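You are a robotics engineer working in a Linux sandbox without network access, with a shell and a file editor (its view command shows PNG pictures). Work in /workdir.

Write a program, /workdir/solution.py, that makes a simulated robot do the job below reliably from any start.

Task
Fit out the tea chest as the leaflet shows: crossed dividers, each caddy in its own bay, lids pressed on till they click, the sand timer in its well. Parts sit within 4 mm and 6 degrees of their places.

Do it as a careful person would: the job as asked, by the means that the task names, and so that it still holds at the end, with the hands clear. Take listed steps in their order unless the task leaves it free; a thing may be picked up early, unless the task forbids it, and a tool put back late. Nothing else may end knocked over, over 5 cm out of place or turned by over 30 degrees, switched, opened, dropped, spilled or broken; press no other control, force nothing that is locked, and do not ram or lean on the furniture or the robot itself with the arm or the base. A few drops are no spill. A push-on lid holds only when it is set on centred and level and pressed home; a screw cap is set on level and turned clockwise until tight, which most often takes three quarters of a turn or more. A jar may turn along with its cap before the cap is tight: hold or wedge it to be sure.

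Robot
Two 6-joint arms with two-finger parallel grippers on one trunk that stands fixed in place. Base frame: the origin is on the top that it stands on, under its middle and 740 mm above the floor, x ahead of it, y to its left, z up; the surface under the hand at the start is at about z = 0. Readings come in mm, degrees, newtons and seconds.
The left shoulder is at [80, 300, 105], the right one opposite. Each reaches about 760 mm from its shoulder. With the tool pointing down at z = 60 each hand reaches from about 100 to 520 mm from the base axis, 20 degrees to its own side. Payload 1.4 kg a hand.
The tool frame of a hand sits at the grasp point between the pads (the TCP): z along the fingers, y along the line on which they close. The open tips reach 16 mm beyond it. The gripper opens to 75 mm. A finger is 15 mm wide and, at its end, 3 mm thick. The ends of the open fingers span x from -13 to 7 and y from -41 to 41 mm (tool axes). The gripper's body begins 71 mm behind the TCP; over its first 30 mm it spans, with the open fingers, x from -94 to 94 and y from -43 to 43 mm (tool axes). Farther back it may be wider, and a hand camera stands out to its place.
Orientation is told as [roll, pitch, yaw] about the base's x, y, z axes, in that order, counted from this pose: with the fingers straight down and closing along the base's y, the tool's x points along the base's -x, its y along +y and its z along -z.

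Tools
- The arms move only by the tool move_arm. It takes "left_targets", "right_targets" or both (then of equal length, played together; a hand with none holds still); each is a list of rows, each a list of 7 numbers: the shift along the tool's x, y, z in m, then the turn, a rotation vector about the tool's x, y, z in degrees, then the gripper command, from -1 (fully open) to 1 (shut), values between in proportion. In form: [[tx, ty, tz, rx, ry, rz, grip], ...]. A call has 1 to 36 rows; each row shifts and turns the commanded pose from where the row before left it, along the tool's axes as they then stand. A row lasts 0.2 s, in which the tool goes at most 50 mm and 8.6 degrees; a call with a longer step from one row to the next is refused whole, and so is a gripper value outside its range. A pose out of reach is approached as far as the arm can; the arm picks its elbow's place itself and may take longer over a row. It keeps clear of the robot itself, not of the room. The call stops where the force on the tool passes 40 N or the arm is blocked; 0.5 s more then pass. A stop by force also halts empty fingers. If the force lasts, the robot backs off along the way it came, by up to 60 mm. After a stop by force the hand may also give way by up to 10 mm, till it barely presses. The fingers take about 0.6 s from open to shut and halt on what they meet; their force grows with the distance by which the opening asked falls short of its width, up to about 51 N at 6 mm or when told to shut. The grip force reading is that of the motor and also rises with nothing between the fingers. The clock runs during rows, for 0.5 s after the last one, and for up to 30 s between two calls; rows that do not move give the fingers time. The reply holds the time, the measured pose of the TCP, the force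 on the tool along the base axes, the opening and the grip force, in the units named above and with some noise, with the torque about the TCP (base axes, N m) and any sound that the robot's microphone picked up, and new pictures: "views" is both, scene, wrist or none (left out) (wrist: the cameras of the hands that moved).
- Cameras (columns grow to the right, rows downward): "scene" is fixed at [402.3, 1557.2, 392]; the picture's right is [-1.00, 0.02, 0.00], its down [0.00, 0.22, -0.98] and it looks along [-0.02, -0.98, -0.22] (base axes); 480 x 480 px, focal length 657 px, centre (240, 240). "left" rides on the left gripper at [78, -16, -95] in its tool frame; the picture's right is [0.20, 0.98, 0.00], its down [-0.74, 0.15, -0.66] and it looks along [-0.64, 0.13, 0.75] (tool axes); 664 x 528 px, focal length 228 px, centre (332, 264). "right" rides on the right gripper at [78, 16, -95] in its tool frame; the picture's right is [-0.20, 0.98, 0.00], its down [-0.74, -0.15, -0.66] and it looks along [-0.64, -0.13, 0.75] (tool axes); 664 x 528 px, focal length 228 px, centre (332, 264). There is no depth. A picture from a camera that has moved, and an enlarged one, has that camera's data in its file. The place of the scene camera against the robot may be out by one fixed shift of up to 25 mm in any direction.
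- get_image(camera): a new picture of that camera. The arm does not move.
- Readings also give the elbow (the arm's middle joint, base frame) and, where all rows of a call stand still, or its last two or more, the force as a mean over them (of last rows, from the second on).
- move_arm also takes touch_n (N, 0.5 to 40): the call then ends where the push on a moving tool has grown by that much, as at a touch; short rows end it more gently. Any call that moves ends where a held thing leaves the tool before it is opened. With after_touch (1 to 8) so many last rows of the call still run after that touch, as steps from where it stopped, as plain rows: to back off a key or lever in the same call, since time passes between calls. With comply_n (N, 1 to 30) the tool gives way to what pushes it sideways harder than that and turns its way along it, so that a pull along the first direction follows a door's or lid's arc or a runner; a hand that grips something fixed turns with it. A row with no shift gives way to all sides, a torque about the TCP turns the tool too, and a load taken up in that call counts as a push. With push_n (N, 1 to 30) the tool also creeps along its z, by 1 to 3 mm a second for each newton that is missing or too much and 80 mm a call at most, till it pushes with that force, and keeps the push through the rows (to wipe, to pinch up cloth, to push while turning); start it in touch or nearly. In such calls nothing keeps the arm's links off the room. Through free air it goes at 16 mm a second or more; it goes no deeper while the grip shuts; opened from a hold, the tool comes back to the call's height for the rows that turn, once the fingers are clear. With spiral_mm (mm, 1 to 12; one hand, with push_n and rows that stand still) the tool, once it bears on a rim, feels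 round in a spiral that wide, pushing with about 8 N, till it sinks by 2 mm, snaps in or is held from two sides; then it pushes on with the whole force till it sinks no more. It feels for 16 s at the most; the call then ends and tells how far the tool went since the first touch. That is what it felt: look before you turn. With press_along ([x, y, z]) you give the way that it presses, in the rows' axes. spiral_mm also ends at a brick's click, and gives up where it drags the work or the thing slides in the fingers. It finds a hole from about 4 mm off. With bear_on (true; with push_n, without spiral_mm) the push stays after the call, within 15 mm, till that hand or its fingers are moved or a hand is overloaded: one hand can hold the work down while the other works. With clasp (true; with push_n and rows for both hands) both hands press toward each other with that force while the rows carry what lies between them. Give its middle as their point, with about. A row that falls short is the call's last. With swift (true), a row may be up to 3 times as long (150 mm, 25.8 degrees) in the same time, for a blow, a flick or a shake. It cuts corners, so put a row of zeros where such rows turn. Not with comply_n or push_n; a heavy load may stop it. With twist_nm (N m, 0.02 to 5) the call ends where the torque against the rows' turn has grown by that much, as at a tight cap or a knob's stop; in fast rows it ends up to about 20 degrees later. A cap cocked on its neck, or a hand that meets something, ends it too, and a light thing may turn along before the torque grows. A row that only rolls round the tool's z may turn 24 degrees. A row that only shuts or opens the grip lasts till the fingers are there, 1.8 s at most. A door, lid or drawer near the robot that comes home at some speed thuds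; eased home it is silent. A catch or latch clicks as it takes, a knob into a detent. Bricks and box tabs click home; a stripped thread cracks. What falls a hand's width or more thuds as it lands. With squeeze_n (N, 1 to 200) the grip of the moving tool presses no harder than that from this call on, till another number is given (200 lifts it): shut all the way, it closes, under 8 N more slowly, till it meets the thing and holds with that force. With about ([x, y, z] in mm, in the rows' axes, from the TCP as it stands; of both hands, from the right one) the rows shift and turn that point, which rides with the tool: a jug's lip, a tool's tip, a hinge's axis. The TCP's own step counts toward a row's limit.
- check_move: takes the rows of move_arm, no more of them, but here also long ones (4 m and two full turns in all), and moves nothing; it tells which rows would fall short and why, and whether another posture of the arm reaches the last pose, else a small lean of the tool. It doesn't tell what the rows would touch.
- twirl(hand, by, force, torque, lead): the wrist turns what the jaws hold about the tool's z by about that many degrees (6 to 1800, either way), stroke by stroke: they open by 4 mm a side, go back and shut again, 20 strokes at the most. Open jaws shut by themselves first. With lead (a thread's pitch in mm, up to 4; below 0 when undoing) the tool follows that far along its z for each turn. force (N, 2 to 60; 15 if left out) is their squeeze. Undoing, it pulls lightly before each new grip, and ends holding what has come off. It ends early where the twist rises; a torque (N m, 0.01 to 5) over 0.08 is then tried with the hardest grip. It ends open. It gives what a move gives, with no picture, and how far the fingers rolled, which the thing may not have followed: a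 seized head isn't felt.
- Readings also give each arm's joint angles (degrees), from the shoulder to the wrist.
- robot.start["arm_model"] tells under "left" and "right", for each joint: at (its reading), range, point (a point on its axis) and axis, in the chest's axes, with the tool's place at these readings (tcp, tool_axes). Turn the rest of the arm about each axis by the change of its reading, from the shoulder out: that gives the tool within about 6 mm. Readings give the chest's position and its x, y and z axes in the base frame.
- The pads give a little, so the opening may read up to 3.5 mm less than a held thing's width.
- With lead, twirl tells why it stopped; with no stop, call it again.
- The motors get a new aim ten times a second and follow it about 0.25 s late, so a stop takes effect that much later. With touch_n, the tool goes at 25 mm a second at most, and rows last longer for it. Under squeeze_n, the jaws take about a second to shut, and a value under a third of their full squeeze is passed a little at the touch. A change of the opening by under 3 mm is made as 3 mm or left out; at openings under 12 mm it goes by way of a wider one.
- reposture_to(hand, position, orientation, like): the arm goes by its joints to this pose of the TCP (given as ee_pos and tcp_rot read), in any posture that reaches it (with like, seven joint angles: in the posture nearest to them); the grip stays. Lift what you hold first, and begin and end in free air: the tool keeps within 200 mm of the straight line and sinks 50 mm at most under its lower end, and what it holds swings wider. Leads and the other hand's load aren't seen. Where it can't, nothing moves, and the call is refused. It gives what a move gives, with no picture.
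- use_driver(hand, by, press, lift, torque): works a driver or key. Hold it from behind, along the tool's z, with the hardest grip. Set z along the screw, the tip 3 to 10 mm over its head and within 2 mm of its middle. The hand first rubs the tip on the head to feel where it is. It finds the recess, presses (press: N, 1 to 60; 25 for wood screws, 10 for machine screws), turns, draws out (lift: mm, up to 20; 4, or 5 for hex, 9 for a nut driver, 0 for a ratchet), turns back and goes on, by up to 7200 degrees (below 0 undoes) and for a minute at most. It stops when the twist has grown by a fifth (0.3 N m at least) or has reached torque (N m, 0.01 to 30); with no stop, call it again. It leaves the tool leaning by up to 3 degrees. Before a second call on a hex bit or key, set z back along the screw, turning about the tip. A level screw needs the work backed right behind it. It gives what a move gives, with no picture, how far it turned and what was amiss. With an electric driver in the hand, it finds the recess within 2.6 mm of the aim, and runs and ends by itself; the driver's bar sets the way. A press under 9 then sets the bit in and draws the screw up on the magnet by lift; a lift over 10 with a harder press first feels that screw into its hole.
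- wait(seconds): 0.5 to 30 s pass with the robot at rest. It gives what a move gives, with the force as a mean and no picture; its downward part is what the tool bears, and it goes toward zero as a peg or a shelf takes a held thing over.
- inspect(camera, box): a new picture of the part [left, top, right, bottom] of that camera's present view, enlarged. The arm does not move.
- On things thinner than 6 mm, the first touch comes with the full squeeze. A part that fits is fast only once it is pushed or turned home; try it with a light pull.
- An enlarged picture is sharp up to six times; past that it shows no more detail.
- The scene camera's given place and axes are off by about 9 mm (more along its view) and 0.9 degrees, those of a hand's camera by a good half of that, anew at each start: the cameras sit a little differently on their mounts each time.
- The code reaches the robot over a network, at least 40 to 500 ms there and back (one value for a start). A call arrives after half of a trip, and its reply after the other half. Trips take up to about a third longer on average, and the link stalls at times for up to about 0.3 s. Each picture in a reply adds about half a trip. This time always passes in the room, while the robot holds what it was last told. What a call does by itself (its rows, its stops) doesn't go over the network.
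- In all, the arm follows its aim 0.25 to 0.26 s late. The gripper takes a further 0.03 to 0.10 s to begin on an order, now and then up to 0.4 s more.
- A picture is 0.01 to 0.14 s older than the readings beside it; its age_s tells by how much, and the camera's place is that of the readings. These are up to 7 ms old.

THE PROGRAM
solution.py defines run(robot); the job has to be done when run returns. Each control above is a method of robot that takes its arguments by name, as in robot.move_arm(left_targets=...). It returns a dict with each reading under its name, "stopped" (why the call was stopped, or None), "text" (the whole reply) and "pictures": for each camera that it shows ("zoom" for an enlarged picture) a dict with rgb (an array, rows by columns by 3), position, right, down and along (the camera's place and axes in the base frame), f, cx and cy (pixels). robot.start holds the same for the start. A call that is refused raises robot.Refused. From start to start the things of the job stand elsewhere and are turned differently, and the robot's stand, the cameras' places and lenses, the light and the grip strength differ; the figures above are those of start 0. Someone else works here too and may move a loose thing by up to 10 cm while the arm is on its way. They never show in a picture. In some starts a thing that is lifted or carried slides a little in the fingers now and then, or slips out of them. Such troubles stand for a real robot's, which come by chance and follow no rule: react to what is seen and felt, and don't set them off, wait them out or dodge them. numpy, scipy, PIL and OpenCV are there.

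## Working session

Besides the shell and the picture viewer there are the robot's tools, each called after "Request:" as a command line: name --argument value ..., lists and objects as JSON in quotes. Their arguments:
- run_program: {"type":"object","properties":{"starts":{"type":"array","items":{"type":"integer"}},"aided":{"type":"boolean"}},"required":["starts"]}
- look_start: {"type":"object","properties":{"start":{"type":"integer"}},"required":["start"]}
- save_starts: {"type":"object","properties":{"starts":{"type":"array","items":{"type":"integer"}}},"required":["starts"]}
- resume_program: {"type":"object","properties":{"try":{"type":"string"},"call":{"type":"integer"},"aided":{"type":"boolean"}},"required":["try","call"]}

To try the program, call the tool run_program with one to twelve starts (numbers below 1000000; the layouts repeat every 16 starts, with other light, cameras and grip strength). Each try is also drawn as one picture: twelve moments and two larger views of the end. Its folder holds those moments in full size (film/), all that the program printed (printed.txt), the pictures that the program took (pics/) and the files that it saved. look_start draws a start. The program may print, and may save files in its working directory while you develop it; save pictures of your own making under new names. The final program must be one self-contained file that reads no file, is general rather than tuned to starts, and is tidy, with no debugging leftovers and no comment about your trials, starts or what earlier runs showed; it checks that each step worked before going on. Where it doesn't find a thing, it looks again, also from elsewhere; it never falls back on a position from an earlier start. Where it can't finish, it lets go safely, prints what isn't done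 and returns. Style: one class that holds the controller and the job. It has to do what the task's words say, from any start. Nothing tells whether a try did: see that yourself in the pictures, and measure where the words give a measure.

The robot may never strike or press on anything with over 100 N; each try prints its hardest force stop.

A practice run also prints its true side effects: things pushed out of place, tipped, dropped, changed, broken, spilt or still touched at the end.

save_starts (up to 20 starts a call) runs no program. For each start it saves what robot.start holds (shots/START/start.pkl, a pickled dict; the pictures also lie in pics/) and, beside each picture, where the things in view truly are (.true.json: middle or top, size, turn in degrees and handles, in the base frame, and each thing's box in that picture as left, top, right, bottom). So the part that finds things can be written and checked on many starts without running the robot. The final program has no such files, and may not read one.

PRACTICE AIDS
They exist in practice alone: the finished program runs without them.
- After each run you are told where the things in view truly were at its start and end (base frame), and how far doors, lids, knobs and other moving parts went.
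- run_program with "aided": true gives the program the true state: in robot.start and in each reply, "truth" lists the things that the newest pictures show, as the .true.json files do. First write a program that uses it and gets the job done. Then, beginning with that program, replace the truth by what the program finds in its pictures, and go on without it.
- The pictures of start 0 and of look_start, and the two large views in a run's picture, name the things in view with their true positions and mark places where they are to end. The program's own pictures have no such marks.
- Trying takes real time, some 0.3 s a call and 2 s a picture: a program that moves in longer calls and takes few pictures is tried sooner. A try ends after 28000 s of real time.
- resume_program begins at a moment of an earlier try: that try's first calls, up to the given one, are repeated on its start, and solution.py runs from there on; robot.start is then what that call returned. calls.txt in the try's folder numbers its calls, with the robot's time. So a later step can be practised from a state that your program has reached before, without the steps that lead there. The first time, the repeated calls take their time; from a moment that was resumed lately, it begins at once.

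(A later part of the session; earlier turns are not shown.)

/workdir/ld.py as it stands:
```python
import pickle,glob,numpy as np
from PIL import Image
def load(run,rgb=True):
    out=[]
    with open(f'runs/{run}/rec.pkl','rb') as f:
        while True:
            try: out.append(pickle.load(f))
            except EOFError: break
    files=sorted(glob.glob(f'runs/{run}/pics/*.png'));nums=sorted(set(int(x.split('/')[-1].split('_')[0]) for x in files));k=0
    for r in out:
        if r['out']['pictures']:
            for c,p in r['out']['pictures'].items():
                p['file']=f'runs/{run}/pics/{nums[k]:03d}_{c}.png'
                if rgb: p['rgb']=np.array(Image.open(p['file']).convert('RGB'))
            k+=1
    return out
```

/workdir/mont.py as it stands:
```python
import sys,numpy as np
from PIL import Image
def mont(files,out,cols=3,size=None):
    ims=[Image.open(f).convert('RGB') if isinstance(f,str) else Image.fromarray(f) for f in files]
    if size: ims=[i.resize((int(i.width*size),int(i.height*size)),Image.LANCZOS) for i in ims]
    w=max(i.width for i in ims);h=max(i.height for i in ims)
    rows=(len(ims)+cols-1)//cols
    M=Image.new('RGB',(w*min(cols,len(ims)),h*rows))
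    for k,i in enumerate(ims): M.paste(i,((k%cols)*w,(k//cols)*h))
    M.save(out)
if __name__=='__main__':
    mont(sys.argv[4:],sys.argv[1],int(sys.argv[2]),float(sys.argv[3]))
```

```bash
cd /workdir && sed -n 290,460p src/d_fitter.py
```

```text
        best = max(results, key=lambda found: found.belief, default=None)
        if best is None or best.belief < 0.25:
            return False
        self.places[name] = upright(best.pose)
        return True

    # ------------------------------------------------------------------------ getting to know the table

    def look_out(self, swing):
        self.swing(LOOKOUT + (swing, 0, 0, 0, 0, 0))
        return self.look()

    def first_looks(self):
        """Learns the camera's colours and mount. Gives the best sight of the chest, if any."""
        arm = self.arm
        sights = []
        for swing in (0, 25, 50):
            self.swing(LOOKOUT + (swing * arm.inward, 0, 0, 0, 0, 0))
            picture = self.snap()
            arm.gains = table_gains([picture]) if arm.gains is None else arm.gains
            view = self.look(picture)
            fingers = match(view, view.hand, self.tool(), view.camera, (5, 5, 5, 0.4, 0.4, 0.4), [])
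            view.mount = inv(fingers.pose) @ view.camera
            for spot in blobs(view, self.shapes["chest"]):
                for pose in self.guesses(view, "chest", spot, depths=(-0.15, 0, 0.15)):
                    ray = moved(pose, [self.shapes["chest"].middle])[0] - view.camera[:3, 3]
                    pivot = (shift(*view.camera[:3, 3] + ray) @ turn(Z, bearing(ray))
                             @ turn(Y, np.degrees(np.arcsin(-ray[Z] / norm(ray)))))
                    sights.append((view, self.fit(view, "chest", pose, pivot, (25, 4, 4, 4, 4, 4))))
            arm.views.append(view)
        arm.mount = arm.mount @ to_pose(np.median([to_step(inv(arm.mount) @ view.mount) for view in arm.views], 0))
        self.swing(LOOKOUT)
        return max(sights, key=lambda pair: pair[1].merit * pair[1].quality * pair[1].share, default=None)

    def calibrate(self, sights):
        """Finds the arm's errors that make all sights of the chest agree on one level pose."""
        arm = self.arm
        joints, ways = (np.array([getattr(view, key) for view, _ in sights]) for key in ("joints", "way"))
        seen, anchors, roots = (np.array([getattr(found, key) for _, found in sights])
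                                for key in ("seen", "anchor", "root"))
        chest = shift(z=-self.places["chest"][Z, 3]) @ upright(self.places["chest"])
        home = (arm.foot @ link_poses(arm.home)[-1])[:3, 3]

        def misfits(values):
            arm.errors = USUAL_ERRORS + ERROR_SPREAD * values[3:].reshape(-1, 6)
            self.places["chest"] = chest @ shift(*10 * values[:2]) @ turn(Z, values[2])
            measured = tool_at(arm, joints, ways) @ arm.mount @ seen
            steps = (roots @ to_step(inv(measured) @ self.places["chest"] @ anchors)[..., None])[..., 0]
            steps /= (1 + (steps ** 2).sum(1, keepdims=True) / 20) ** 0.25
            self.misfit = norm(steps, axis=1)
            return np.r_[steps.ravel(), values[3:], (tool_at(arm, arm.home)[:3, 3] - home) / 4]

        start = np.r_[0, 0, 0, ((arm.errors - USUAL_ERRORS) / ERROR_SPREAD).ravel()]
        misfits(least_squares(misfits, start, max_nfev=60).x)
        for view in arm.views:
            view.camera = tool_at(arm, view.joints, view.way) @ arm.mount

    def high_postures(self, swings, count):
        """Random postures in which the hand is well above the things and clear of all."""
        joints = self.random.uniform((min(swings), -35, 35, 20, -25, -105), (max(swings), 50, 130, 84, 25, 105),
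                                     (count, 6))
        joints = joints[self.lowest(tool_at(self.arm, joints)) > 125]
        return joints[np.minimum(*self.clearance(joints, 75)) > 35]

    def chest_viewpoints(self, count):
        """Postures that see the chest, as unlike each other as can be."""
        arm, middle = self.arm, moved(self.places["chest"], [self.shapes["chest"].middle])[0]
        joints = self.high_postures(bearing(middle - arm.foot[:3, 3]) + np.array([-40, 40]), 6000)
        x, y, z = moved(inv(tool_at(arm, joints) @ arm.mount), [middle])[:, 0].T
        joints = joints[(abs(x) < 0.6 * z) & (abs(y / z + 0.5) < 0.2) & (z > 150) & (z < 300)]
        chosen = [arm.joints]
        for _ in range(min(count, len(joints))):
            apart = norm((joints[:, None] - chosen) / (40, 25, 30, 25, 25, 70), axis=2)
            chosen.append(joints[apart.min(1).argmax()])
        return sorted(chosen[1:], key=lambda posture: posture[5])

    def hunt(self, names, views, near=None):
        """Looks at ever new parts of the table till all the named things are found."""
        arm = self.arm
        cells = table_shifts(780, 30) + (*arm.foot[:2, 3], 10)
        cells = cells[(cells[:, X] > -120) & (norm(cells - arm.foot[:3, 3], axis=1) < 790) & (self.gaps(cells) > 5)]
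        odds = np.exp(-norm(cells - self.places["chest"][:3, 3], axis=1) / 150)
        if near is not None:
            odds += 20 * np.exp(-norm(cells[:, :2] - near[:2], axis=1) / 60)
        postures, counted = None, 0
        for _ in range(18):
            for name in names:
                if name not in self.places and views:
                    self.find(name, views)
            if all(name in self.places for name in names):
                return
            for view in views[counted:]:
                seen = in_sight(view, cells, self.screens(view, None))
                odds *= 1 - overlooked(view.camera, cells) * np.where(seen, 0.95, 0.2)
            counted = len(views)
            postures = self.high_postures((-70 * arm.inward, 115 * arm.inward), 2000)
            gains = overlooked(tool_at(arm, postures) @ arm.mount, cells) @ odds
            self.travel(postures[gains.argmax()])
            views = [*views, self.look()]
        raise Setback("not found: " + ", ".join(name for name in names if name not in self.places))

    def survey(self):
        """Chooses the arm, learns its errors and finds the things."""
        firsts = []
        for self.arm in self.arms:
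            self.swing(LOOKOUT)
        for self.arm in self.arms:
            firsts.append(self.first_looks())
        best = max((pair[1] for pair in firsts if pair), key=lambda found: found.merit, default=None)
        if best is None:
            raise Setback("the chest was not found")
        index = int(best.pose[Y, 3] < 0)
        arm = self.arm = self.arms[index]
        self.shapes["robot"], self.places["robot"] = robot_shape(arm.inward), np.eye(4)
        sights = []

        def learn(view, found):
            if found.quality > 0.7 and found.share > 0.45:
                found.seen = inv(view.camera) @ found.pose @ found.anchor
                doubt = 100 * to_step(inv(found.seen) @ to_pose(np.diag(CAMERA_DOUBT) / 100) @ found.seen)
                found.root = np.linalg.cholesky(inv(2 * inv(found.firmness) + doubt.T @ doubt)).T
                sights.append((view, found))
                self.calibrate(sights)

        def sight(view):
            learn(view, self.fit(view, "chest", self.places["chest"], view.camera, (5, 5, 5, 1.5, 1.5, 1.5)))

        self.places["chest"] = firsts[index][1].pose
        learn(*firsts[index])
        arm.views += [self.look_out(swing * arm.inward) for swing in (-25, 75, 100)]
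        for view in arm.views:
            if view is not firsts[index][0]:
                sight(view)
        chest = self.places["chest"][:2, 3]
        direction = bearing(chest - arm.foot[:2, 3])
        facing = sorted(arm.views, key=lambda view: abs(view.joints[0] - direction))[:3]
        pose, score = find_leaflet(facing, chest, direction)
        self.note('leaflet', score)
        if score > 0.15:
            self.places["leaflet"] = self.places["wall"] = pose
        for posture in self.chest_viewpoints(8):
            self.travel(posture)
            arm.views.append(self.look())
            sight(arm.views[-1])
        self.hunt((*CADDIES, "stand", "sand timer", *LIDS), arm.views)
        self.shapes["stand"] = stand_shape()
        for name in DIVIDERS:
            self.places[name], self.carriers[name] = self.places["stand"] @ IN_STAND[name], "stand"
        self.table = ConvexHull([pose[:2, 3] for pose in (arm.foot, *self.places.values())]).equations

    def lowest(self, tool):
        """The height of the lowest point of the hand and of its load."""
        points = [finger_points(self.arm.gap), [(100, 0, -95)]]
        if self.load:
            points.append(moved(self.hold, self.shapes[self.load].corners))
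        return moved(tool, np.vstack(points))[..., Z].min(-1)

    def way_up(self, joints):
        """Postures that lift the hand straight up over all the parts; it tips where it must."""
        tool, postures = tool_at(self.arm, joints), [joints]
        pivot = shift(*tool[:3, 3]) @ turn(Z, joints[0])
        tip, back = grid(np.arange(0, 40, 2), np.arange(0, 100, 5))
        for rise in range(15, 200, 15):
            if self.lowest(tool_at(self.arm, postures[-1])) > 118:
                break
            options = joints_at(self.arm, pivot @ shift(-back, 0, rise) @ turn(Y, -tip) @ inv(pivot) @ tool)
            postures.append(options[np.argmin(tip + back - 100 * np.minimum(room(options), 0))])
        return postures

    def travel(self, joints):
        """Goes up, across and down to the posture, drawing the arm in as far as the way needs."""
```

```bash
cd /workdir && cat src/c_vision.py; cat dev.py build.py lg replay.py fits.py
```

```text
# ---------------------------------------------------------------------------- pictures

TABLE_RGB = np.array([88.0, 104.5, 123.0])
ANY = (-999, 999)
PAINTS = {  # ranges of hue, saturation and value once the table has been scaled to TABLE_RGB
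    "table": ((203, 221), (0.2, 0.37), ANY),
    "mahogany": ((-12, 20), (0.17, 2), ANY),
    "walnut": ((2, 27), (0.1, 0.5), ANY),
    "wood": ((27, 56), (0.13, 0.62), ANY),
    "red": ((-28, 5), (0.3, 2), ANY),
    "green": ((105, 185), (0.2, 2), ANY),
    "blue": ((205, 240), (0.41, 2), ANY),
    "yellow": ((35, 64), (0.3, 2), ANY),
    "paper": (ANY, (-1, 0.16), (70, 999)),
    "ink": ((-40, 65), (0.14, 2), ANY),
    "black": (ANY, (-1, 0.24), (-99, 70)),
    "glass": (ANY, (2, 3), ANY),
}


def table_gains(pictures):
    """The gains that bring the blue table, which fills most of the pictures' top, to TABLE_RGB."""
    pixels = np.vstack([cv2.blur(picture["rgb"], (5, 5))[:200:4, 100:-100:4].reshape(-1, 3)
                        for picture in pictures]) + 1.0
    blueness = pixels[:, 2] / pixels[:, 0]
    table = np.abs(blueness / np.percentile(blueness, 80) - 1) < 0.05
    return TABLE_RGB / np.median(pixels[table], axis=0)


def make_view(picture, gains):
    rgb = (picture["rgb"] * gains).astype(np.float32)
    hsv = cv2.cvtColor(cv2.GaussianBlur(rgb, (0, 0), 0.8), cv2.COLOR_RGB2HSV)
    hsv[..., 0] = (hsv[..., 0] + 60) % 360 - 60
    return SimpleNamespace(rgb=rgb, hsv=hsv, masks={}, focal=picture["f"],
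                           centre=np.array([picture["cx"], picture["cy"]]) - 0.5,
                           size=np.array(rgb.shape[1::-1]))


def mask(view, colour):
    """How much each pixel has that colour, from 0 to 1."""
    if colour not in view.masks:
        share = np.ones(view.rgb.shape[:2], np.float32)
        for channel, ((low, high), soft) in enumerate(zip(PAINTS[colour], (6, 0.08, 20))):
            value = view.hsv[..., channel]
            share *= np.clip(np.minimum(value - low, high - value) / soft + 0.5, 0, 1)
        view.masks[colour] = share
    return view.masks[colour]


def pixels_of(view, points):
    local = (points - view.camera[:3, 3]) @ view.camera[:3, :3]
    return view.focal * local[..., :2] / np.maximum(local[..., 2:], 1.0) + view.centre


def rays_of(view, pixels):
    return np.c_[(pixels - view.centre) / view.focal, np.ones(len(pixels))] @ view.camera[:3, :3].T


def read(image, pixels):
    """The image's values at pixels (rows x columns x 2)."""
    return cv2.remap(image, np.clip(pixels, -9, 9999).astype(np.float32), None, cv2.INTER_LINEAR,
                     borderMode=cv2.BORDER_REPLICATE)


def in_frame(view, pixels):
    return ((pixels > 3) & (pixels < view.size - 4)).all(-1)


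def in_sight(view, points, screens):
    """Which points lie in the picture and not behind one of the screens (shapes with poses)."""
    clear = in_frame(view, pixels_of(view, points))
    eye = view.camera[:3, 3]
    rays = points - eye
    for shape, pose in screens:
        middle = moved(pose, [shape.middle])[0] - eye
        along = np.clip(rays @ middle / (rays ** 2).sum(1), 0, 1)
        near = clear & (norm(rays * along[:, None] - middle, axis=1) < shape.radius + 2)
        if near.any():
            entries = cast(shape, moved(inv(pose), [eye])[0], rays[near] @ pose[:3, :3], grown=1.2)
            clear[near] = entries.min(0) > 1
    return clear


def facing_edges(view, shape, pose):
    """The edge pieces that the shape itself does not hide.

    inward points into the shape where a piece is on its outline and is zero elsewhere.
    """
    eye = moved(inv(pose), [view.camera[:3, 3]])[0]
    edges = [shape.edges]
    for (radius, foot, top), side in product(shape.drums, (-1, 1)):
        if norm(eye[:2]) > radius:
            angle = np.arctan2(eye[Y], eye[X]) + side * np.arccos(radius / norm(eye[:2]))
            x, y = radius * np.cos(angle), radius * np.sin(angle)
            edges.append(line((x, y, foot), (x, y, top), pitch=3))
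    edges = np.vstack(edges)
    edges = edges[cast(shape, eye, edges[:, :3] - eye, grown=-0.25).min(0) > 1]
    rays = edges[:, :3] - eye
    across = np.cross(rays, edges[:, 3:6])
    across /= norm(across, axis=1, keepdims=True) + 1e-9
    one, other = (cast(shape, eye, rays + 0.45 * side * across) for side in (1, -1))
    side = np.isfinite(one.min(0)) * 1.0 - np.isfinite(other.min(0))
    colours = np.array([part.colour for part in shape.solids])[np.minimum(one, other).argmin(0)]
    keep = (side != 0) | (edges[:, 6] > 0)
    edges = moved_edges(pose, edges[keep])
    return SimpleNamespace(points=edges[:, :3], runs=edges[:, 3:6], side=side[keep],
                           inward=(across * side[:, None])[keep] @ pose[:3, :3].T,
                           colours=colours[keep])


def subset(edges, keep):
    return SimpleNamespace(**{key: value[keep] for key, value in vars(edges).items()})


def colour_scores(view, shape, pose, shifts, screens):
    """For each shift: how well the colours change at the outline. Also the part of it in sight."""
    edges = facing_edges(view, shape, pose)
    edges = subset(edges, (edges.side != 0) & (edges.colours != "glass"))
    clear = in_sight(view, edges.points, screens)
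    scores = np.zeros(len(shifts))
    for colour, depth in product(set(edges.colours[clear]), (0.7, 1.6)):
        part = subset(edges, clear & (edges.colours == colour))
        inner, outer = (pixels_of(view, part.points + way * shape.band * part.inward + shifts[:, None])
                        for way in (depth, -depth))
        apart = 0.7 * (1 - read(mask(view, colour), outer)) + 0.3 * read(mask(view, "table"), outer)
        scores += (read(mask(view, colour), inner) * apart * in_frame(view, inner)).sum(1) / 2
    return scores / max(clear.sum(), 1), clear.sum() / max(len(clear), 1)


def table_shifts(reach, pitch):
    steps = np.arange(-reach, reach + 0.1, pitch)
    return np.stack(grid(steps, steps, [0.0]), -1)


def blobs(view, shape):
    """Places on the table where a patch of the shape's first colour could be that shape."""
    part = shape.solids[0]
    patches = (mask(view, part.colour) > 0.5).astype(np.uint8)
    patches = cv2.morphologyEx(patches, cv2.MORPH_OPEN, np.ones((3, 3), np.uint8))
    _, _, stats, middles = cv2.connectedComponentsWithStats(patches)
    rays = rays_of(view, middles[1:])
    depth = (part.corners[:, Z].mean() - view.camera[Z, 3]) / np.minimum(rays[:, Z], -1e-3)
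    area = stats[1:, cv2.CC_STAT_AREA] * (depth / view.focal) ** 2 / norm(rays, axis=1)
    share = area / np.prod(np.sort(np.ptp(part.corners, axis=0))[1:])
    likely = (share > 0.1) & (share < 4) & (depth > 0) & (depth * norm(rays, axis=1) < 750)
    return (view.camera[:3, 3] + rays * depth[:, None])[likely, :2]


def edge_peaks(view, edges, pixels, runs, normals, span, count=5):
    """The offsets (px) and strengths (0 to 1) of the clearest steps in colour across each piece."""
    offsets = np.arange(-span - 3, span + 3.1, 0.5)
    taps = (pixels[:, None, None] + offsets[:, None, None] * normals[:, None, None]
            + np.linspace(-0.35, 0.35, 5)[:, None] * runs[:, None, None]).reshape(len(pixels), -1, 2)
    profile = read(view.rgb, taps).reshape(len(pixels), -1, 5, 3).mean(2)
    slope = 2 * norm(ndimage.gaussian_filter1d(profile, 2.0, axis=1, order=1), axis=2)
    strength = slope / (slope + 1.5 + 0.03 * profile.mean(2))
    for colour in set(edges.colours[edges.side != 0]):
        rows = (edges.colours == colour) & (edges.side != 0)
        share = read(mask(view, colour), taps[rows]).reshape(rows.sum(), -1, 5).mean(2)
        rise = 9 * ndimage.gaussian_filter1d(share, 3.0, axis=1, order=1) * edges.side[rows, None]
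        strength[rows] *= 1 + 0.7 * np.clip(rise, -1, 1)
    before, here, after = slope[:, 5:-7], slope[:, 6:-6], slope[:, 7:-5]
    strength = strength[:, 6:-6] * ((here > before) & (here >= after)) / 1.7
    places = offsets[6:-6] + np.clip(
        0.25 * (before - after) / np.minimum(before - 2 * here + after, -1e-6), -0.5, 0.5)
    best = np.argsort(-strength, axis=1)[:, :count]
    return np.take_along_axis(places, best, 1), np.take_along_axis(strength, best, 1)


def best_step(rates, places, strengths, noise, starts, span):
    """The step (in units of its spread) that lays most edge pieces onto peaks."""
    def agree(steps, width):
        misses = places - (steps @ rates.T)[..., None]
        votes = strengths * np.exp(-0.5 * (misses / width[:, None]) ** 2)
        chosen = votes.argmax(2)[..., None]
        return (np.take_along_axis(values, chosen, 2)[..., 0] for values in (misses, votes))

    steps = starts
    for wide, kept in zip(span * np.array([0.2, 0.14, 0.1, 0.06, 0.03, 0, 0, 0]),
                          (60, 40, 30, 20, 20, 10, 3, 1)):
        width = np.maximum(wide, 1.5 * noise)
        misses, votes = agree(steps, width)
        order = np.argsort(0.004 * (steps ** 2).sum(1) - votes.mean(1))[:kept]
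        steps, misses, votes = steps[order], misses[order], votes[order]
        weights = votes / width ** 2
        firmness = (rates.T * weights[:, None]) @ rates
        pull = (weights * misses) @ rates - steps
        steps = steps + np.linalg.solve(firmness + np.eye(6), pull[..., None])[..., 0]
    return steps[0], firmness[0], np.clip(votes[0] / 0.3, 0, 1).mean()


def match(view, shape, pose, pivot, spread, screens):
    """Fits the shape's edges to the picture, or gives None if too few are in sight.

    The pose may be off by about spread (three shifts, three turns) in the axes of the pivot.
    """
    spread, step, anchor = np.array(spread, float), np.zeros(6), inv(pose) @ pivot
    for scatter in (1.0, 0.25, 0.0):
        axes = pivot @ to_pose(step * spread)
        edges = facing_edges(view, shape, axes @ inv(anchor))
        runs = (pixels_of(view, edges.points + edges.runs / 2)
                - pixels_of(view, edges.points - edges.runs / 2))
        clear = in_sight(view, edges.points, screens) & (norm(runs, axis=1) > 0.3)
        if clear.sum() < 12:
            return None
        edges, runs = subset(edges, clear), runs[clear]
        pixels = pixels_of(view, edges.points)
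        normals = np.c_[-runs[:, 1], runs[:, 0]] / norm(runs, axis=1, keepdims=True)
        nudged = moved(axes @ to_pose(np.diag(spread) / 100) @ inv(axes), edges.points)
        rates = 100 * ((pixels_of(view, nudged) - pixels) * normals).sum(2).T
        span = int(np.clip(3 * scatter * np.percentile(norm(rates, axis=1), 85), 4, 60))
        places, strengths = edge_peaks(view, edges, pixels, runs, normals, span)
        noise = np.hypot(0.45, 0.12 * view.focal / norm(edges.points - view.camera[:3, 3], axis=1))
        starts = np.random.default_rng(0).normal(size=(1 + int(1200 * scatter), 6))
        starts *= scatter * np.linspace(0, 1.6, len(starts))[:, None] ** 0.5
        step, firmness, quality = best_step(rates, places + (rates @ step)[:, None], strengths,
                                            noise, step + starts, span)
    return SimpleNamespace(pose=pivot @ to_pose(step * spread) @ inv(anchor), anchor=anchor,
                           firmness=firmness / np.outer(spread, spread), quality=quality,
                           surprise=norm(step), share=clear.mean(), edges=edges)




def find_leaflet(views, chest, direction):
    """The pose beyond the chest at which the leaflet's eight drawings show best, and how well."""
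    across, up, margin = grid(np.add.outer((-150, -50, 50, 150), (-20, 15)).ravel(), (60, 188), (-45, 50))
    ink, paper = (np.c_[across, 0.473 * way - 96, 0.881 * way + 2] for way in (up, up + margin))
    results = []
    for yaw in np.arange(direction - 180, direction, 4):
        poses = shift(*chest) @ turn(Z, yaw) @ shift(*grid(range(-300, 301, 12), range(180, 560, 10)))
        scores = np.zeros(len(poses))
        for view in views:
            dark, light = (pixels_of(view, moved(poses, spots)) for spots in (ink, paper))
            scores += (read(mask(view, "ink"), dark) * read(mask(view, "paper"), light)
                       * in_frame(view, dark) * in_frame(view, light)).mean(1) / len(views)
        results.append((poses[scores.argmax()], scores.max()))
    return max(results, key=lambda result: result[1])


def label_votes(view, pose, screens):
    """For each degree round a caddy: from 1 where its white label shows to -1 where its paint does."""
    points = moved(pose @ turn(Z, np.arange(360)), [(25.4, 0, z) for z in (61.5, 48, 67.5, 42)])
    rays = view.camera[:3, 3] - points[:, 0]
    facing = np.cos(np.radians(bearing(rays) - heading(pose) - np.arange(360)))
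    clear = in_sight(view, points.reshape(-1, 3), screens).reshape(360, -1).all(1)
    white = read(view.rgb, pixels_of(view, points)).min(2) + 5
    contrast = np.log(white[:, :2] / white[:, 2:]).min(1)
    return np.clip(contrast / 0.15 - 1.6, -1, 1) * np.clip(4 * facing - 1, 0, 1) * clear
import pickle, time
class Rec:
    def __init__(s,robot):
        s.r=robot;s.start=robot.start;s.Refused=robot.Refused;s.f=open('rec.pkl','wb');s.n=0;s.tag=None
        s.put('start',{},robot.start)
    def put(s,name,k,o):
        o=dict(o);o['pictures']={c:{a:b for a,b in p.items() if a!='rgb'} for c,p in o.get('pictures',{}).items()}
        pickle.dump(dict(n=s.n,name=name,args=k,out=o,tag=s.tag),s.f);s.f.flush();s.n+=1
    def __getattr__(s,name):
        def f(**k):
            o=getattr(s.r,name)(**k);s.put(name,k,o);return o
        return f
np.set_printoptions(suppress=True,linewidth=200,precision=2)
def true_places(T):
    out={};lids=0
    for t in T:
        n=t['name'];P=shift(*t['centre'][:2],t['foot_top_z'][0])@turn(Z,t['yaw'])
        k={'tea chest':'chest','divider stand':'stand','caddy lid':'lid','tea caddy':'caddy'}.get(n,n)
        if k=='chest':P=P@shift(-22.5)
        if k=='stand':P=P@turn(Z,90)
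        out.setdefault(k,[]).append(P)
    return out
class Dev(TeaChestFitter):
    def __init__(s,robot):
        super().__init__(robot);s.logf=open('log.txt','w');s.fitf=open('fits.pkl','wb');s.t0=time.process_time()
    def note(s,*a):
        print(f'[{s.robot.n} {time.process_time()-s.t0:.0f}s]',*[f'{x:.2f}' if isinstance(x,(float,np.floating)) else x for x in a],file=s.logf,flush=True)
    def err(s,name,P):
        k='lid' if name in LIDS else 'caddy' if name in CADDIES else name
        c=true_places(s.robot.truths).get(k)
        if not c: return None
        T=min(c,key=lambda T:norm(T[:3,3]-P[:3,3]));return np.r_[P[:3,3]-T[:3,3],wrapped(heading(P)-heading(T))].round(1)
    def report(s,name,R):
        R=sorted(R,key=lambda f:-f.belief);E=[s.err(name,f.pose) for f in R]
        bad=[(f,e) for f,e in zip(R,E) if e is None or norm(e[:2])>20 or(not s.shapes[name].drums and abs(e[3])>10)]
        s.note('find',name,len(R),*[f'| b{f.belief:.2f} q{f.quality:.2f} c{f.colour:.2f} {e}' for f,e in list(zip(R,E))[:1]+bad[:1]])
    verbose=False
    def fit(s,view,name,pose,pivot,spread):
        f=super().fit(view,name,pose,pivot,spread)
        if s.verbose:
            pickle.dump(dict(n=getattr(view,'n',s.robot.n),name=name,pose=pose,pivot=pivot,spread=spread,camera=view.camera,mount=s.arm.mount,gains=s.arm.gains,opening=s.opening(),places=s.places,load=s.load,hold=s.hold,out=f.pose,quality=f.quality,arm=s.arm.name),s.fitf);s.fitf.flush()
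            s.note(' fit',name,f'q{f.quality:.2f} c{f.colour:.2f} sh{f.share:.2f}',to_step(inv(pivot)@f.pose@inv(pose)@pivot).round(1))
            if not hasattr(view,'im'): view.im=np.clip(view.rgb*1.4,0,255).astype('u1')[...,::-1].copy();view.n=s.robot.n
            if f.share:
                for a in pixels_of(view,f.edges.points): cv2.circle(view.im,(int(a[0]+.5),int(a[1]+.5)),1,(0,255,0) if name!=s.load else (255,0,255),-1)
            cv2.imwrite(f'o{view.n:04d}.jpg',view.im)
        return f
    def send(s,aims,**k):
        r=super().send(aims,**k)
        x={a:b for a,b in s.reply.items() if a not in s.robot.start and 'mean force' not in a and 'joints allow' not in a and 'stopped' not in a}
        if x or (s.reply['stopped'] and 'as much as was asked' not in s.reply['stopped']): s.note('REPLY',s.reply['stopped'],x)
        return r
    def survey(s):
        super().survey();s.verbose=True
        s.note('misfit',s.misfit);s.note('errors',*s.arm.errors);s.note('chest',s.err('chest',s.places['chest']),'leaflet',s.err('leaflet',s.places['leaflet']))
class Rec2(Rec):
    truths=()
    def put(s,name,k,o):
        s.truths=list(o.get('truth',[]))+[t for t in s.truths if t not in o.get('truth',[])];super().put(name,k,o)
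def run(robot):
    import traceback
    d=Dev(Rec2(robot))
    try: d.run()
    except Exception as e: d.note('CRASH',traceback.format_exc()[-700:])
    d.note('END',len(d.done))
import sys,glob
s='\n\n'.join(open(f).read().rstrip('\n')+'\n' for f in sorted(glob.glob('src/*.py')))
open('fit.py','w').write(s)
for f in sys.argv[1:]: s+='\n\n'+(open(f).read() if f.endswith('.py') else f)
open('solution.py','w').write(s)
#!/bin/bash
for d in runs/$1*; do echo "== $d"; grep -E "${2:-TROUBLE|CRASH|END|REPLY|rest|Error|Setback}" $d/log.txt | grep -v "'snap'" | cut -c1-${3:-170}; done
import sys,os,numpy as np
from PIL import Image
from ld import load
class Replay:
    Refused=KeyError
    def __init__(s,run): s.R=load(run,False);s.i=0;s.start=s.get()
    def get(s):
        o=dict(s.R[s.i]['out']);s.i+=1
        o['pictures']={c:dict(p,rgb=np.array(Image.open('/workdir/'+p['file']).convert('RGB'))) for c,p in o['pictures'].items()};return o
    def __getattr__(s,name):
        def f(**k):
            if s.i>=len(s.R) or s.R[s.i]['name']!=name: raise SystemExit(f'diverged at {s.i}')
            return s.get()
        return f
if __name__=='__main__':
    import solution
    r=Replay(sys.argv[1]);os.makedirs('rp',exist_ok=True);os.chdir('rp');os.system('rm -f *.jpg');solution.run(r)
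from fit import *
import fit,pickle
from ld import load
from PIL import Image
from mont import mont
np.set_printoptions(suppress=True,linewidth=200,precision=2)
def fits(run,test=lambda d:True):
    R=load(run,False)
    with open(f'runs/{run}/fits.pkl','rb') as f:
        while True:
            try: d=SimpleNamespace(**pickle.load(f))
            except EOFError: return
            if not test(d): continue
            p=dict(list(R[d.n-1]['out']['pictures'].values())[0]);p['rgb']=np.array(Image.open(p['file']).convert('RGB'))
            d.view=make_view(p,d.gains);d.view.camera=d.camera;d.tool=d.camera@inv(d.mount);d.run=run
            P=dict(d.places)
            if d.load: P[d.load]=d.tool@d.hold
            d.screens=[(hand_shape(d.opening),d.tool)]+[(SHAPES[k] if k!='stand' else stand_shape(),v) for k,v in P.items() if k in SHAPES and k not in(d.name,'wall')]
            yield d
def draw(v,*ms):
    im=np.clip(v.rgb*1.3,0,255).astype('u1').copy()
    for m in ms:
        if m:
            for a in pixels_of(v,m.edges.points): cv2.circle(im,(int(a[0]+.5),int(a[1]+.5)),1,(0,255,0),-1)
    return im
```

```bash
cd /workdir && sed -n 283,292p src/d_fitter.py; grep -n -B12 -A12 "TROUBLE" runs/015_start12/log.txt | cut -c1-200 | head -70; ls runs/015_start12 | head -80 | tr '\n' ' '
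```

```text
                            for pose in self.guesses(view, name, spot)]
        for found in results:
            scores, shares = zip(*[colour_scores(view, shape, found.pose, table_shifts(4, 2),
                                                 self.screens(view, name)) for view in views])
            weights = np.square(shares)
            found.belief = found.quality * np.max(scores, 1) @ weights / (weights.sum() + 0.1)
        self.report(name, results)
        best = max(results, key=lambda found: found.belief, default=None)
        if best is None or best.belief < 0.25:
            return False
67-[116 21s]   wiggle 2.50 [ 0.53 -1.61 31.86 -0.11 -0.17 -0.31]
68-[117 21s] down [-0.09  0.11  0.23  0.21  0.1  -0.24]
69-[120 21s]  fit chest q0.91 c0.90 sh0.82 [-0.3  0.6 -0.5  0.   0.  -0. ]
70-[120 21s]  fit red caddy q0.94 c0.59 sh0.73 [-0.1  0.8 -0.4  0.3  0.3  0. ]
71-[120 21s] sits red caddy [-0.14  0.89 -0.2   0.    0.   -0.24]
72-[122 21s]  fit green caddy q0.56 c0.62 sh1.00 [ 3.2  3.6  4.9 -0.3  0.1 -0. ]
73-[123 21s]  fit green caddy q0.83 c0.59 sh1.00 [ 0.4  4.4  7.6 -0.5 -0.9 -0. ]
74-[124 22s]  fit green caddy q0.87 c0.58 sh1.00 [-0.2 -0.   0.2 -0.6 -0.9 -0. ]
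75-[124 22s] label 100.73 2 [ 6.2 -1.5  5.4  0. ]
76-[124 22s] plan green caddy True 1.09 6.63 30 0
77-[126 22s]  fit green caddy q0.27 c0.05 sh1.00 [-1.   0.2  0.6 -0.   0.2  0. ]
78-[127 22s]  fit green caddy q0.39 c0.52 sh0.94 [-12.   13.7   1.7  -0.4  -0.5  -0. ]
79:[127 22s] TROUBLE Missing('the green caddy is not where it was')
80-[129 22s] find green caddy 0
81-[131 22s] find green caddy 0
82-[133 23s] find green caddy 0
83-[136 23s] find green caddy 0
84-[138 23s] find green caddy 0
85-[140 24s]  fit green caddy q0.82 c0.47 sh1.00 [ 0.8 -0.5 -0.5 -0.2 -0.1  0. ]
86-[140 24s] find green caddy 1 | b0.13 q0.82 c0.47 [ 24.5  -2.6  -0.5 115. ] | b0.13 q0.82 c0.47 [ 24.5  -2.6  -0.5 115. ]
87-[142 24s]  fit green caddy q0.67 c0.41 sh1.00 [ 0.7  0.4 -1.6  0.2 -0.2  0. ]
88-[142 24s] find green caddy 1 | b0.17 q0.67 c0.41 [  5.   -2.3  -1.6 115. ]
89-[144 25s]  fit green caddy q0.67 c0.41 sh1.00 [ 0.7  0.4 -1.6  0.2 -0.2  0. ]
90-[144 25s] find green caddy 1 | b0.17 q0.67 c0.41 [  5.   -2.3  -1.6 115. ]
91-[146 25s]  fit green caddy q0.67 c0.41 sh1.00 [ 0.7  0.4 -1.6  0.2 -0.2  0. ]
calls.txt film film.png fits.pkl log.txt o0045.jpg o0047.jpg o0049.jpg o0051.jpg o0055.jpg o0057.jpg o0058.jpg o0060.jpg o0068.jpg o0070.jpg o0072.jpg o0074.jpg o0076.jpg o0080.jpg o0082.jpg o0083.jpg o0085.jpg o0093.jpg o0095.jpg o0096.jpg o0098.jpg o0099.jpg o0101.jpg o0103.jpg o0107.jpg o0109.jpg o0110.jpg o0112.jpg o0120.jpg o0122.jpg o0123.jpg o0124.jpg o0126.jpg o0127.jpg o0140.jpg o0142.jpg pics printed.txt rec.pkl solution.py 
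```

View /workdir/v/maps.png

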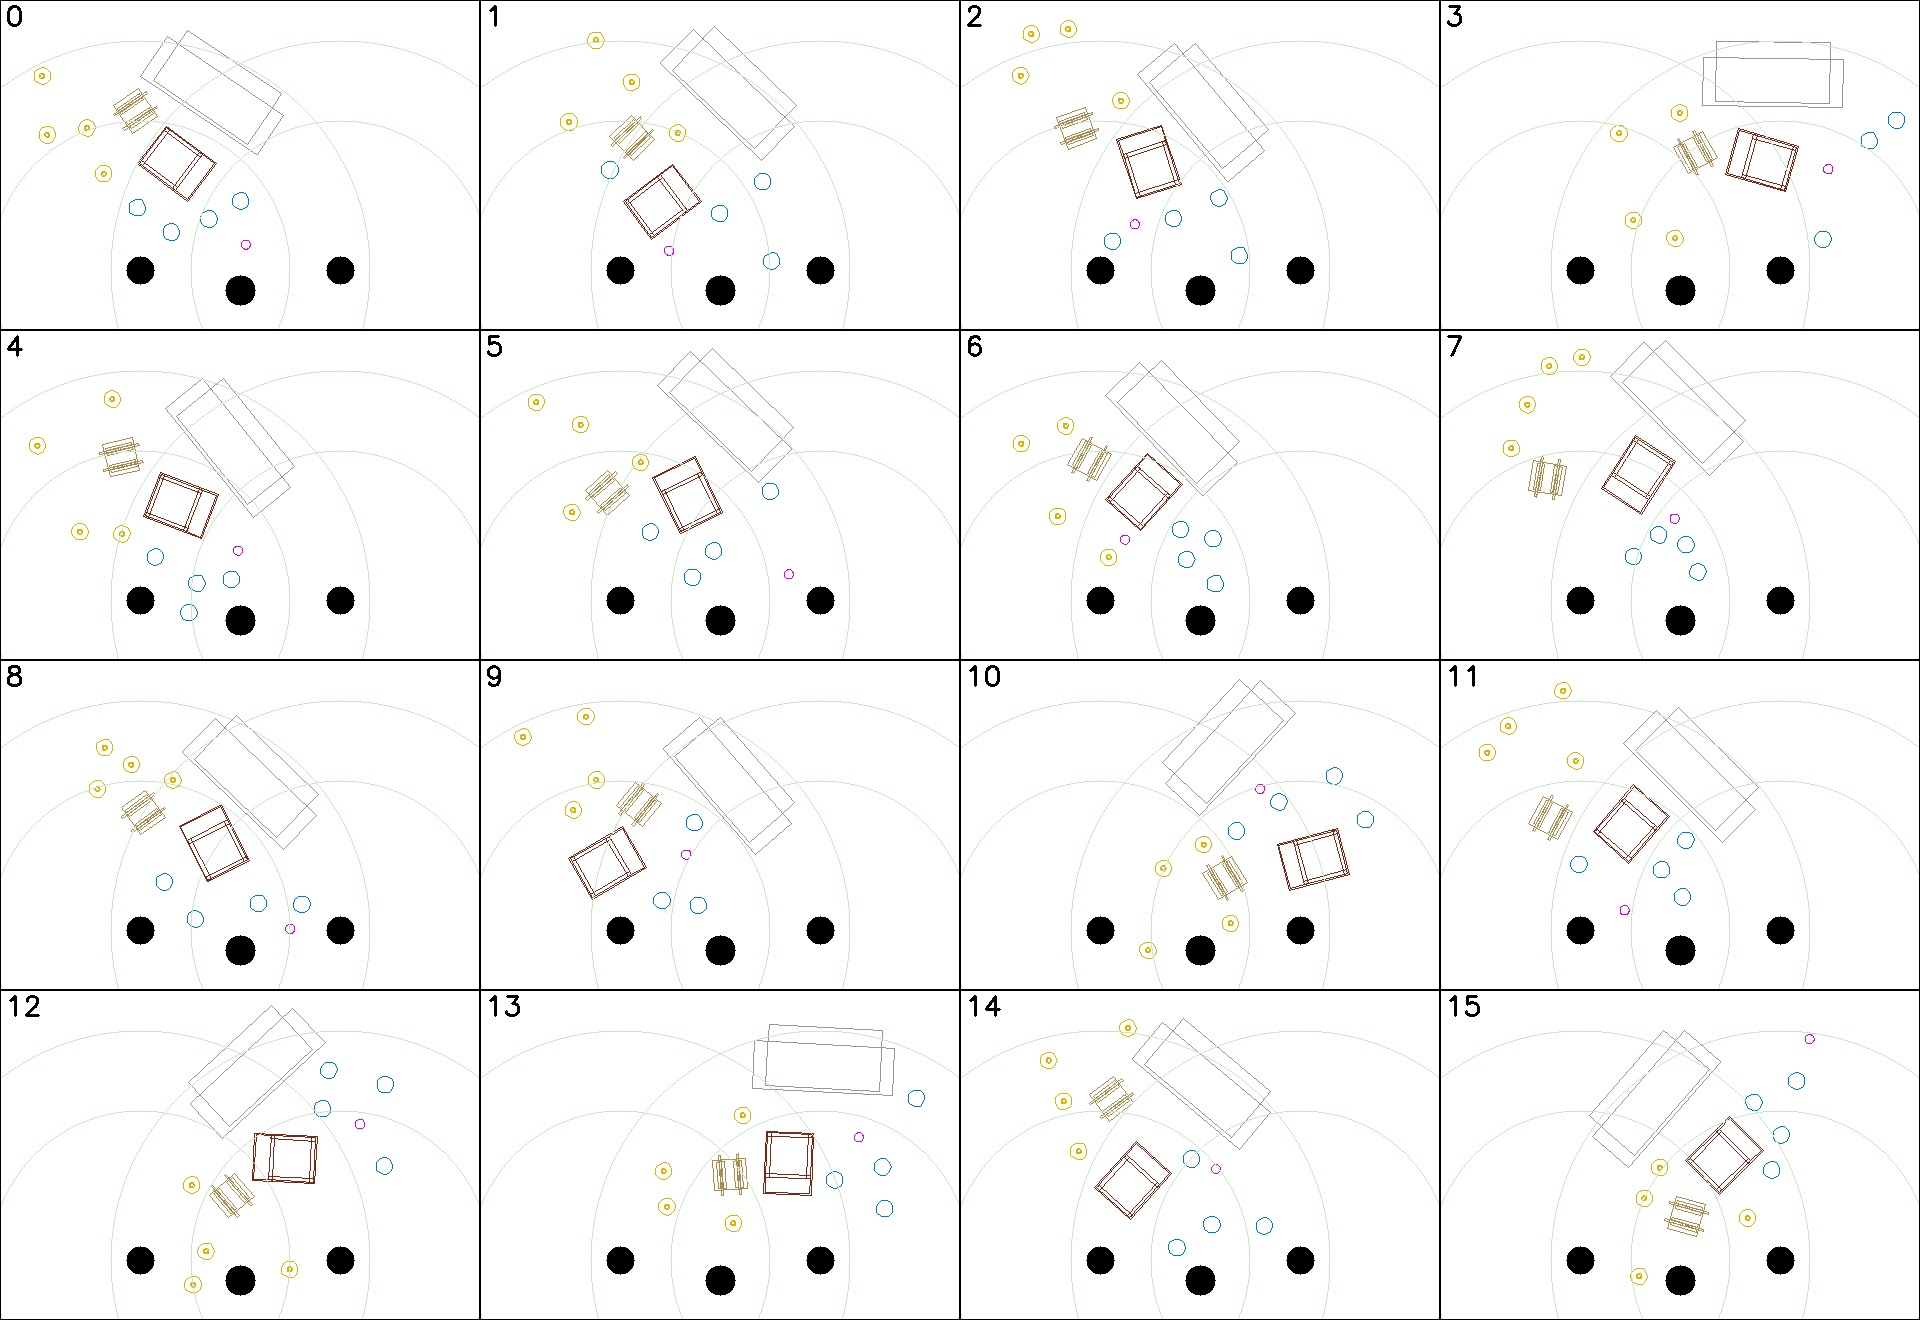

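```bash
cd /workdir && python mont.py v/a.png 3 0.6 runs/015_start12/o0122.jpg runs/015_start12/o0124.jpg runs/015_start12/o0126.jpg runs/015_start12/o0127.jpg runs/015_start12/o0140.jpg runs/015_start12/o0142.jpg; cat ld.py; cat > moves.py <<'E'
import sys,glob,numpy as np
from ld import load
# list true jumps of things between successive sightings
for d in sorted(glob.glob('runs/'+sys.argv[1]+'*')):
    R=load(d.split('/')[1],False);last={}
    print('==',d)
    for r in R:
        for t in r['out'].get('truth',[]):
            if len(sys.argv)>2 and r['n']==0: print(t);sys.exit()
E
python - <<'E'
from ld import load
R=load('015_start12',False)
for r in R[119:145]:
    print(r['n'],r['name'],[(t['centre']) for t in r['out'].get('truth',[]) if t['name']=='tea caddy'])
print([t for t in R[121]['out']['truth']][:2])
E
```

```text
import pickle,glob,numpy as np
from PIL import Image
def load(run,rgb=True):
    out=[]
    with open(f'runs/{run}/rec.pkl','rb') as f:
        while True:
            try: out.append(pickle.load(f))
            except EOFError: break
    files=sorted(glob.glob(f'runs/{run}/pics/*.png'));nums=sorted(set(int(x.split('/')[-1].split('_')[0]) for x in files));k=0
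    for r in out:
        if r['out']['pictures']:
            for c,p in r['out']['pictures'].items():
                p['file']=f'runs/{run}/pics/{nums[k]:03d}_{c}.png'
                if rgb: p['rgb']=np.array(Image.open(p['file']).convert('RGB'))
            k+=1
    return out
119 inspect [[331.0, -185.0, 46.0], [586.0, -436.0, 37.0], [342.0, -433.0, 37.0], [629.0, -267.0, 37.0]]
120 move_arm [[331.0, -185.0, 46.0], [586.0, -436.0, 37.0], [342.0, -433.0, 37.0], [629.0, -267.0, 37.0]]
121 inspect [[331.0, -185.0, 46.0], [586.0, -436.0, 37.0], [342.0, -433.0, 37.0], [629.0, -267.0, 37.0]]
122 inspect [[331.0, -185.0, 46.0], [586.0, -436.0, 37.0], [342.0, -433.0, 37.0], [629.0, -267.0, 37.0]]
123 inspect [[331.0, -185.0, 46.0], [586.0, -436.0, 37.0], [342.0, -433.0, 37.0], [629.0, -267.0, 37.0]]
124 move_arm [[331.0, -185.0, 46.0], [586.0, -436.0, 37.0], [342.0, -433.0, 37.0], [629.0, -267.0, 37.0]]
125 inspect [[331.0, -185.0, 46.0], [586.0, -436.0, 37.0], [342.0, -433.0, 37.0], [629.0, -267.0, 37.0]]
126 inspect [[331.0, -185.0, 46.0], [586.0, -436.0, 37.0], [342.0, -433.0, 37.0], [629.0, -267.0, 37.0]]
127 move_arm [[331.0, -185.0, 46.0], [586.0, -436.0, 37.0], [342.0, -433.0, 37.0], [629.0, -267.0, 37.0]]
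128 get_image [[331.0, -185.0, 46.0], [586.0, -436.0, 37.0], [342.0, -433.0, 37.0], [629.0, -267.0, 37.0]]
129 move_arm [[331.0, -185.0, 46.0], [586.0, -436.0, 37.0], [342.0, -433.0, 37.0], [629.0, -267.0, 37.0]]
130 get_image [[331.0, -185.0, 46.0], [586.0, -436.0, 37.0], [342.0, -433.0, 37.0], [629.0, -267.0, 37.0]]
131 move_arm [[331.0, -185.0, 46.0], [586.0, -436.0, 37.0], [342.0, -433.0, 37.0], [629.0, -267.0, 37.0]]
132 get_image [[331.0, -185.0, 46.0], [586.0, -436.0, 37.0], [342.0, -433.0, 37.0], [629.0, -267.0, 37.0]]
133 move_arm [[331.0, -185.0, 46.0], [586.0, -436.0, 37.0], [342.0, -433.0, 37.0], [629.0, -267.0, 37.0]]
134 move_arm [[331.0, -185.0, 46.0], [586.0, -436.0, 37.0], [342.0, -433.0, 37.0], [629.0, -267.0, 37.0]]
135 get_image [[331.0, -185.0, 46.0], [586.0, -436.0, 37.0], [342.0, -433.0, 37.0], [629.0, -267.0, 37.0]]
136 move_arm [[331.0, -185.0, 46.0], [586.0, -436.0, 37.0], [342.0, -433.0, 37.0], [629.0, -267.0, 37.0]]
137 get_image [[331.0, -185.0, 46.0], [586.0, -436.0, 37.0], [342.0, -433.0, 37.0], [629.0, -267.0, 37.0]]
138 move_arm [[331.0, -185.0, 46.0], [586.0, -436.0, 37.0], [342.0, -433.0, 37.0], [629.0, -267.0, 37.0]]
139 get_image [[331.0, -185.0, 46.0], [586.0, -436.0, 37.0], [342.0, -433.0, 37.0], [629.0, -267.0, 37.0]]
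140 move_arm [[331.0, -185.0, 46.0], [586.0, -436.0, 37.0], [342.0, -433.0, 37.0], [629.0, -267.0, 37.0]]
141 get_image [[331.0, -185.0, 46.0], [586.0, -436.0, 37.0], [342.0, -433.0, 37.0], [629.0, -267.0, 37.0]]
142 move_arm [[331.0, -185.0, 46.0], [586.0, -436.0, 37.0], [342.0, -433.0, 37.0], [629.0, -267.0, 37.0]]
143 get_image [[331.0, -185.0, 46.0], [586.0, -436.0, 37.0], [342.0, -433.0, 37.0], [629.0, -267.0, 37.0]]
144 move_arm [[331.0, -185.0, 46.0], [586.0, -436.0, 37.0], [342.0, -433.0, 37.0], [629.0, -267.0, 37.0]]
[{'name': 'tea chest', 'centre': [365.0, -135.0, 26.0], 'size': [187.0, 142.0, 52.0], 'yaw': 87.0, 'tilt': 0, 'foot_top_z': [0.0, 52.0]}, {'name': 'pale divider', 'centre': [364.0, -157.0, 31.0], 'size': [121.0, 6.0, 43.0], 'yaw': 87.0, 'tilt': 0, 'foot_top_z': [9.0, 52.0]}]
```

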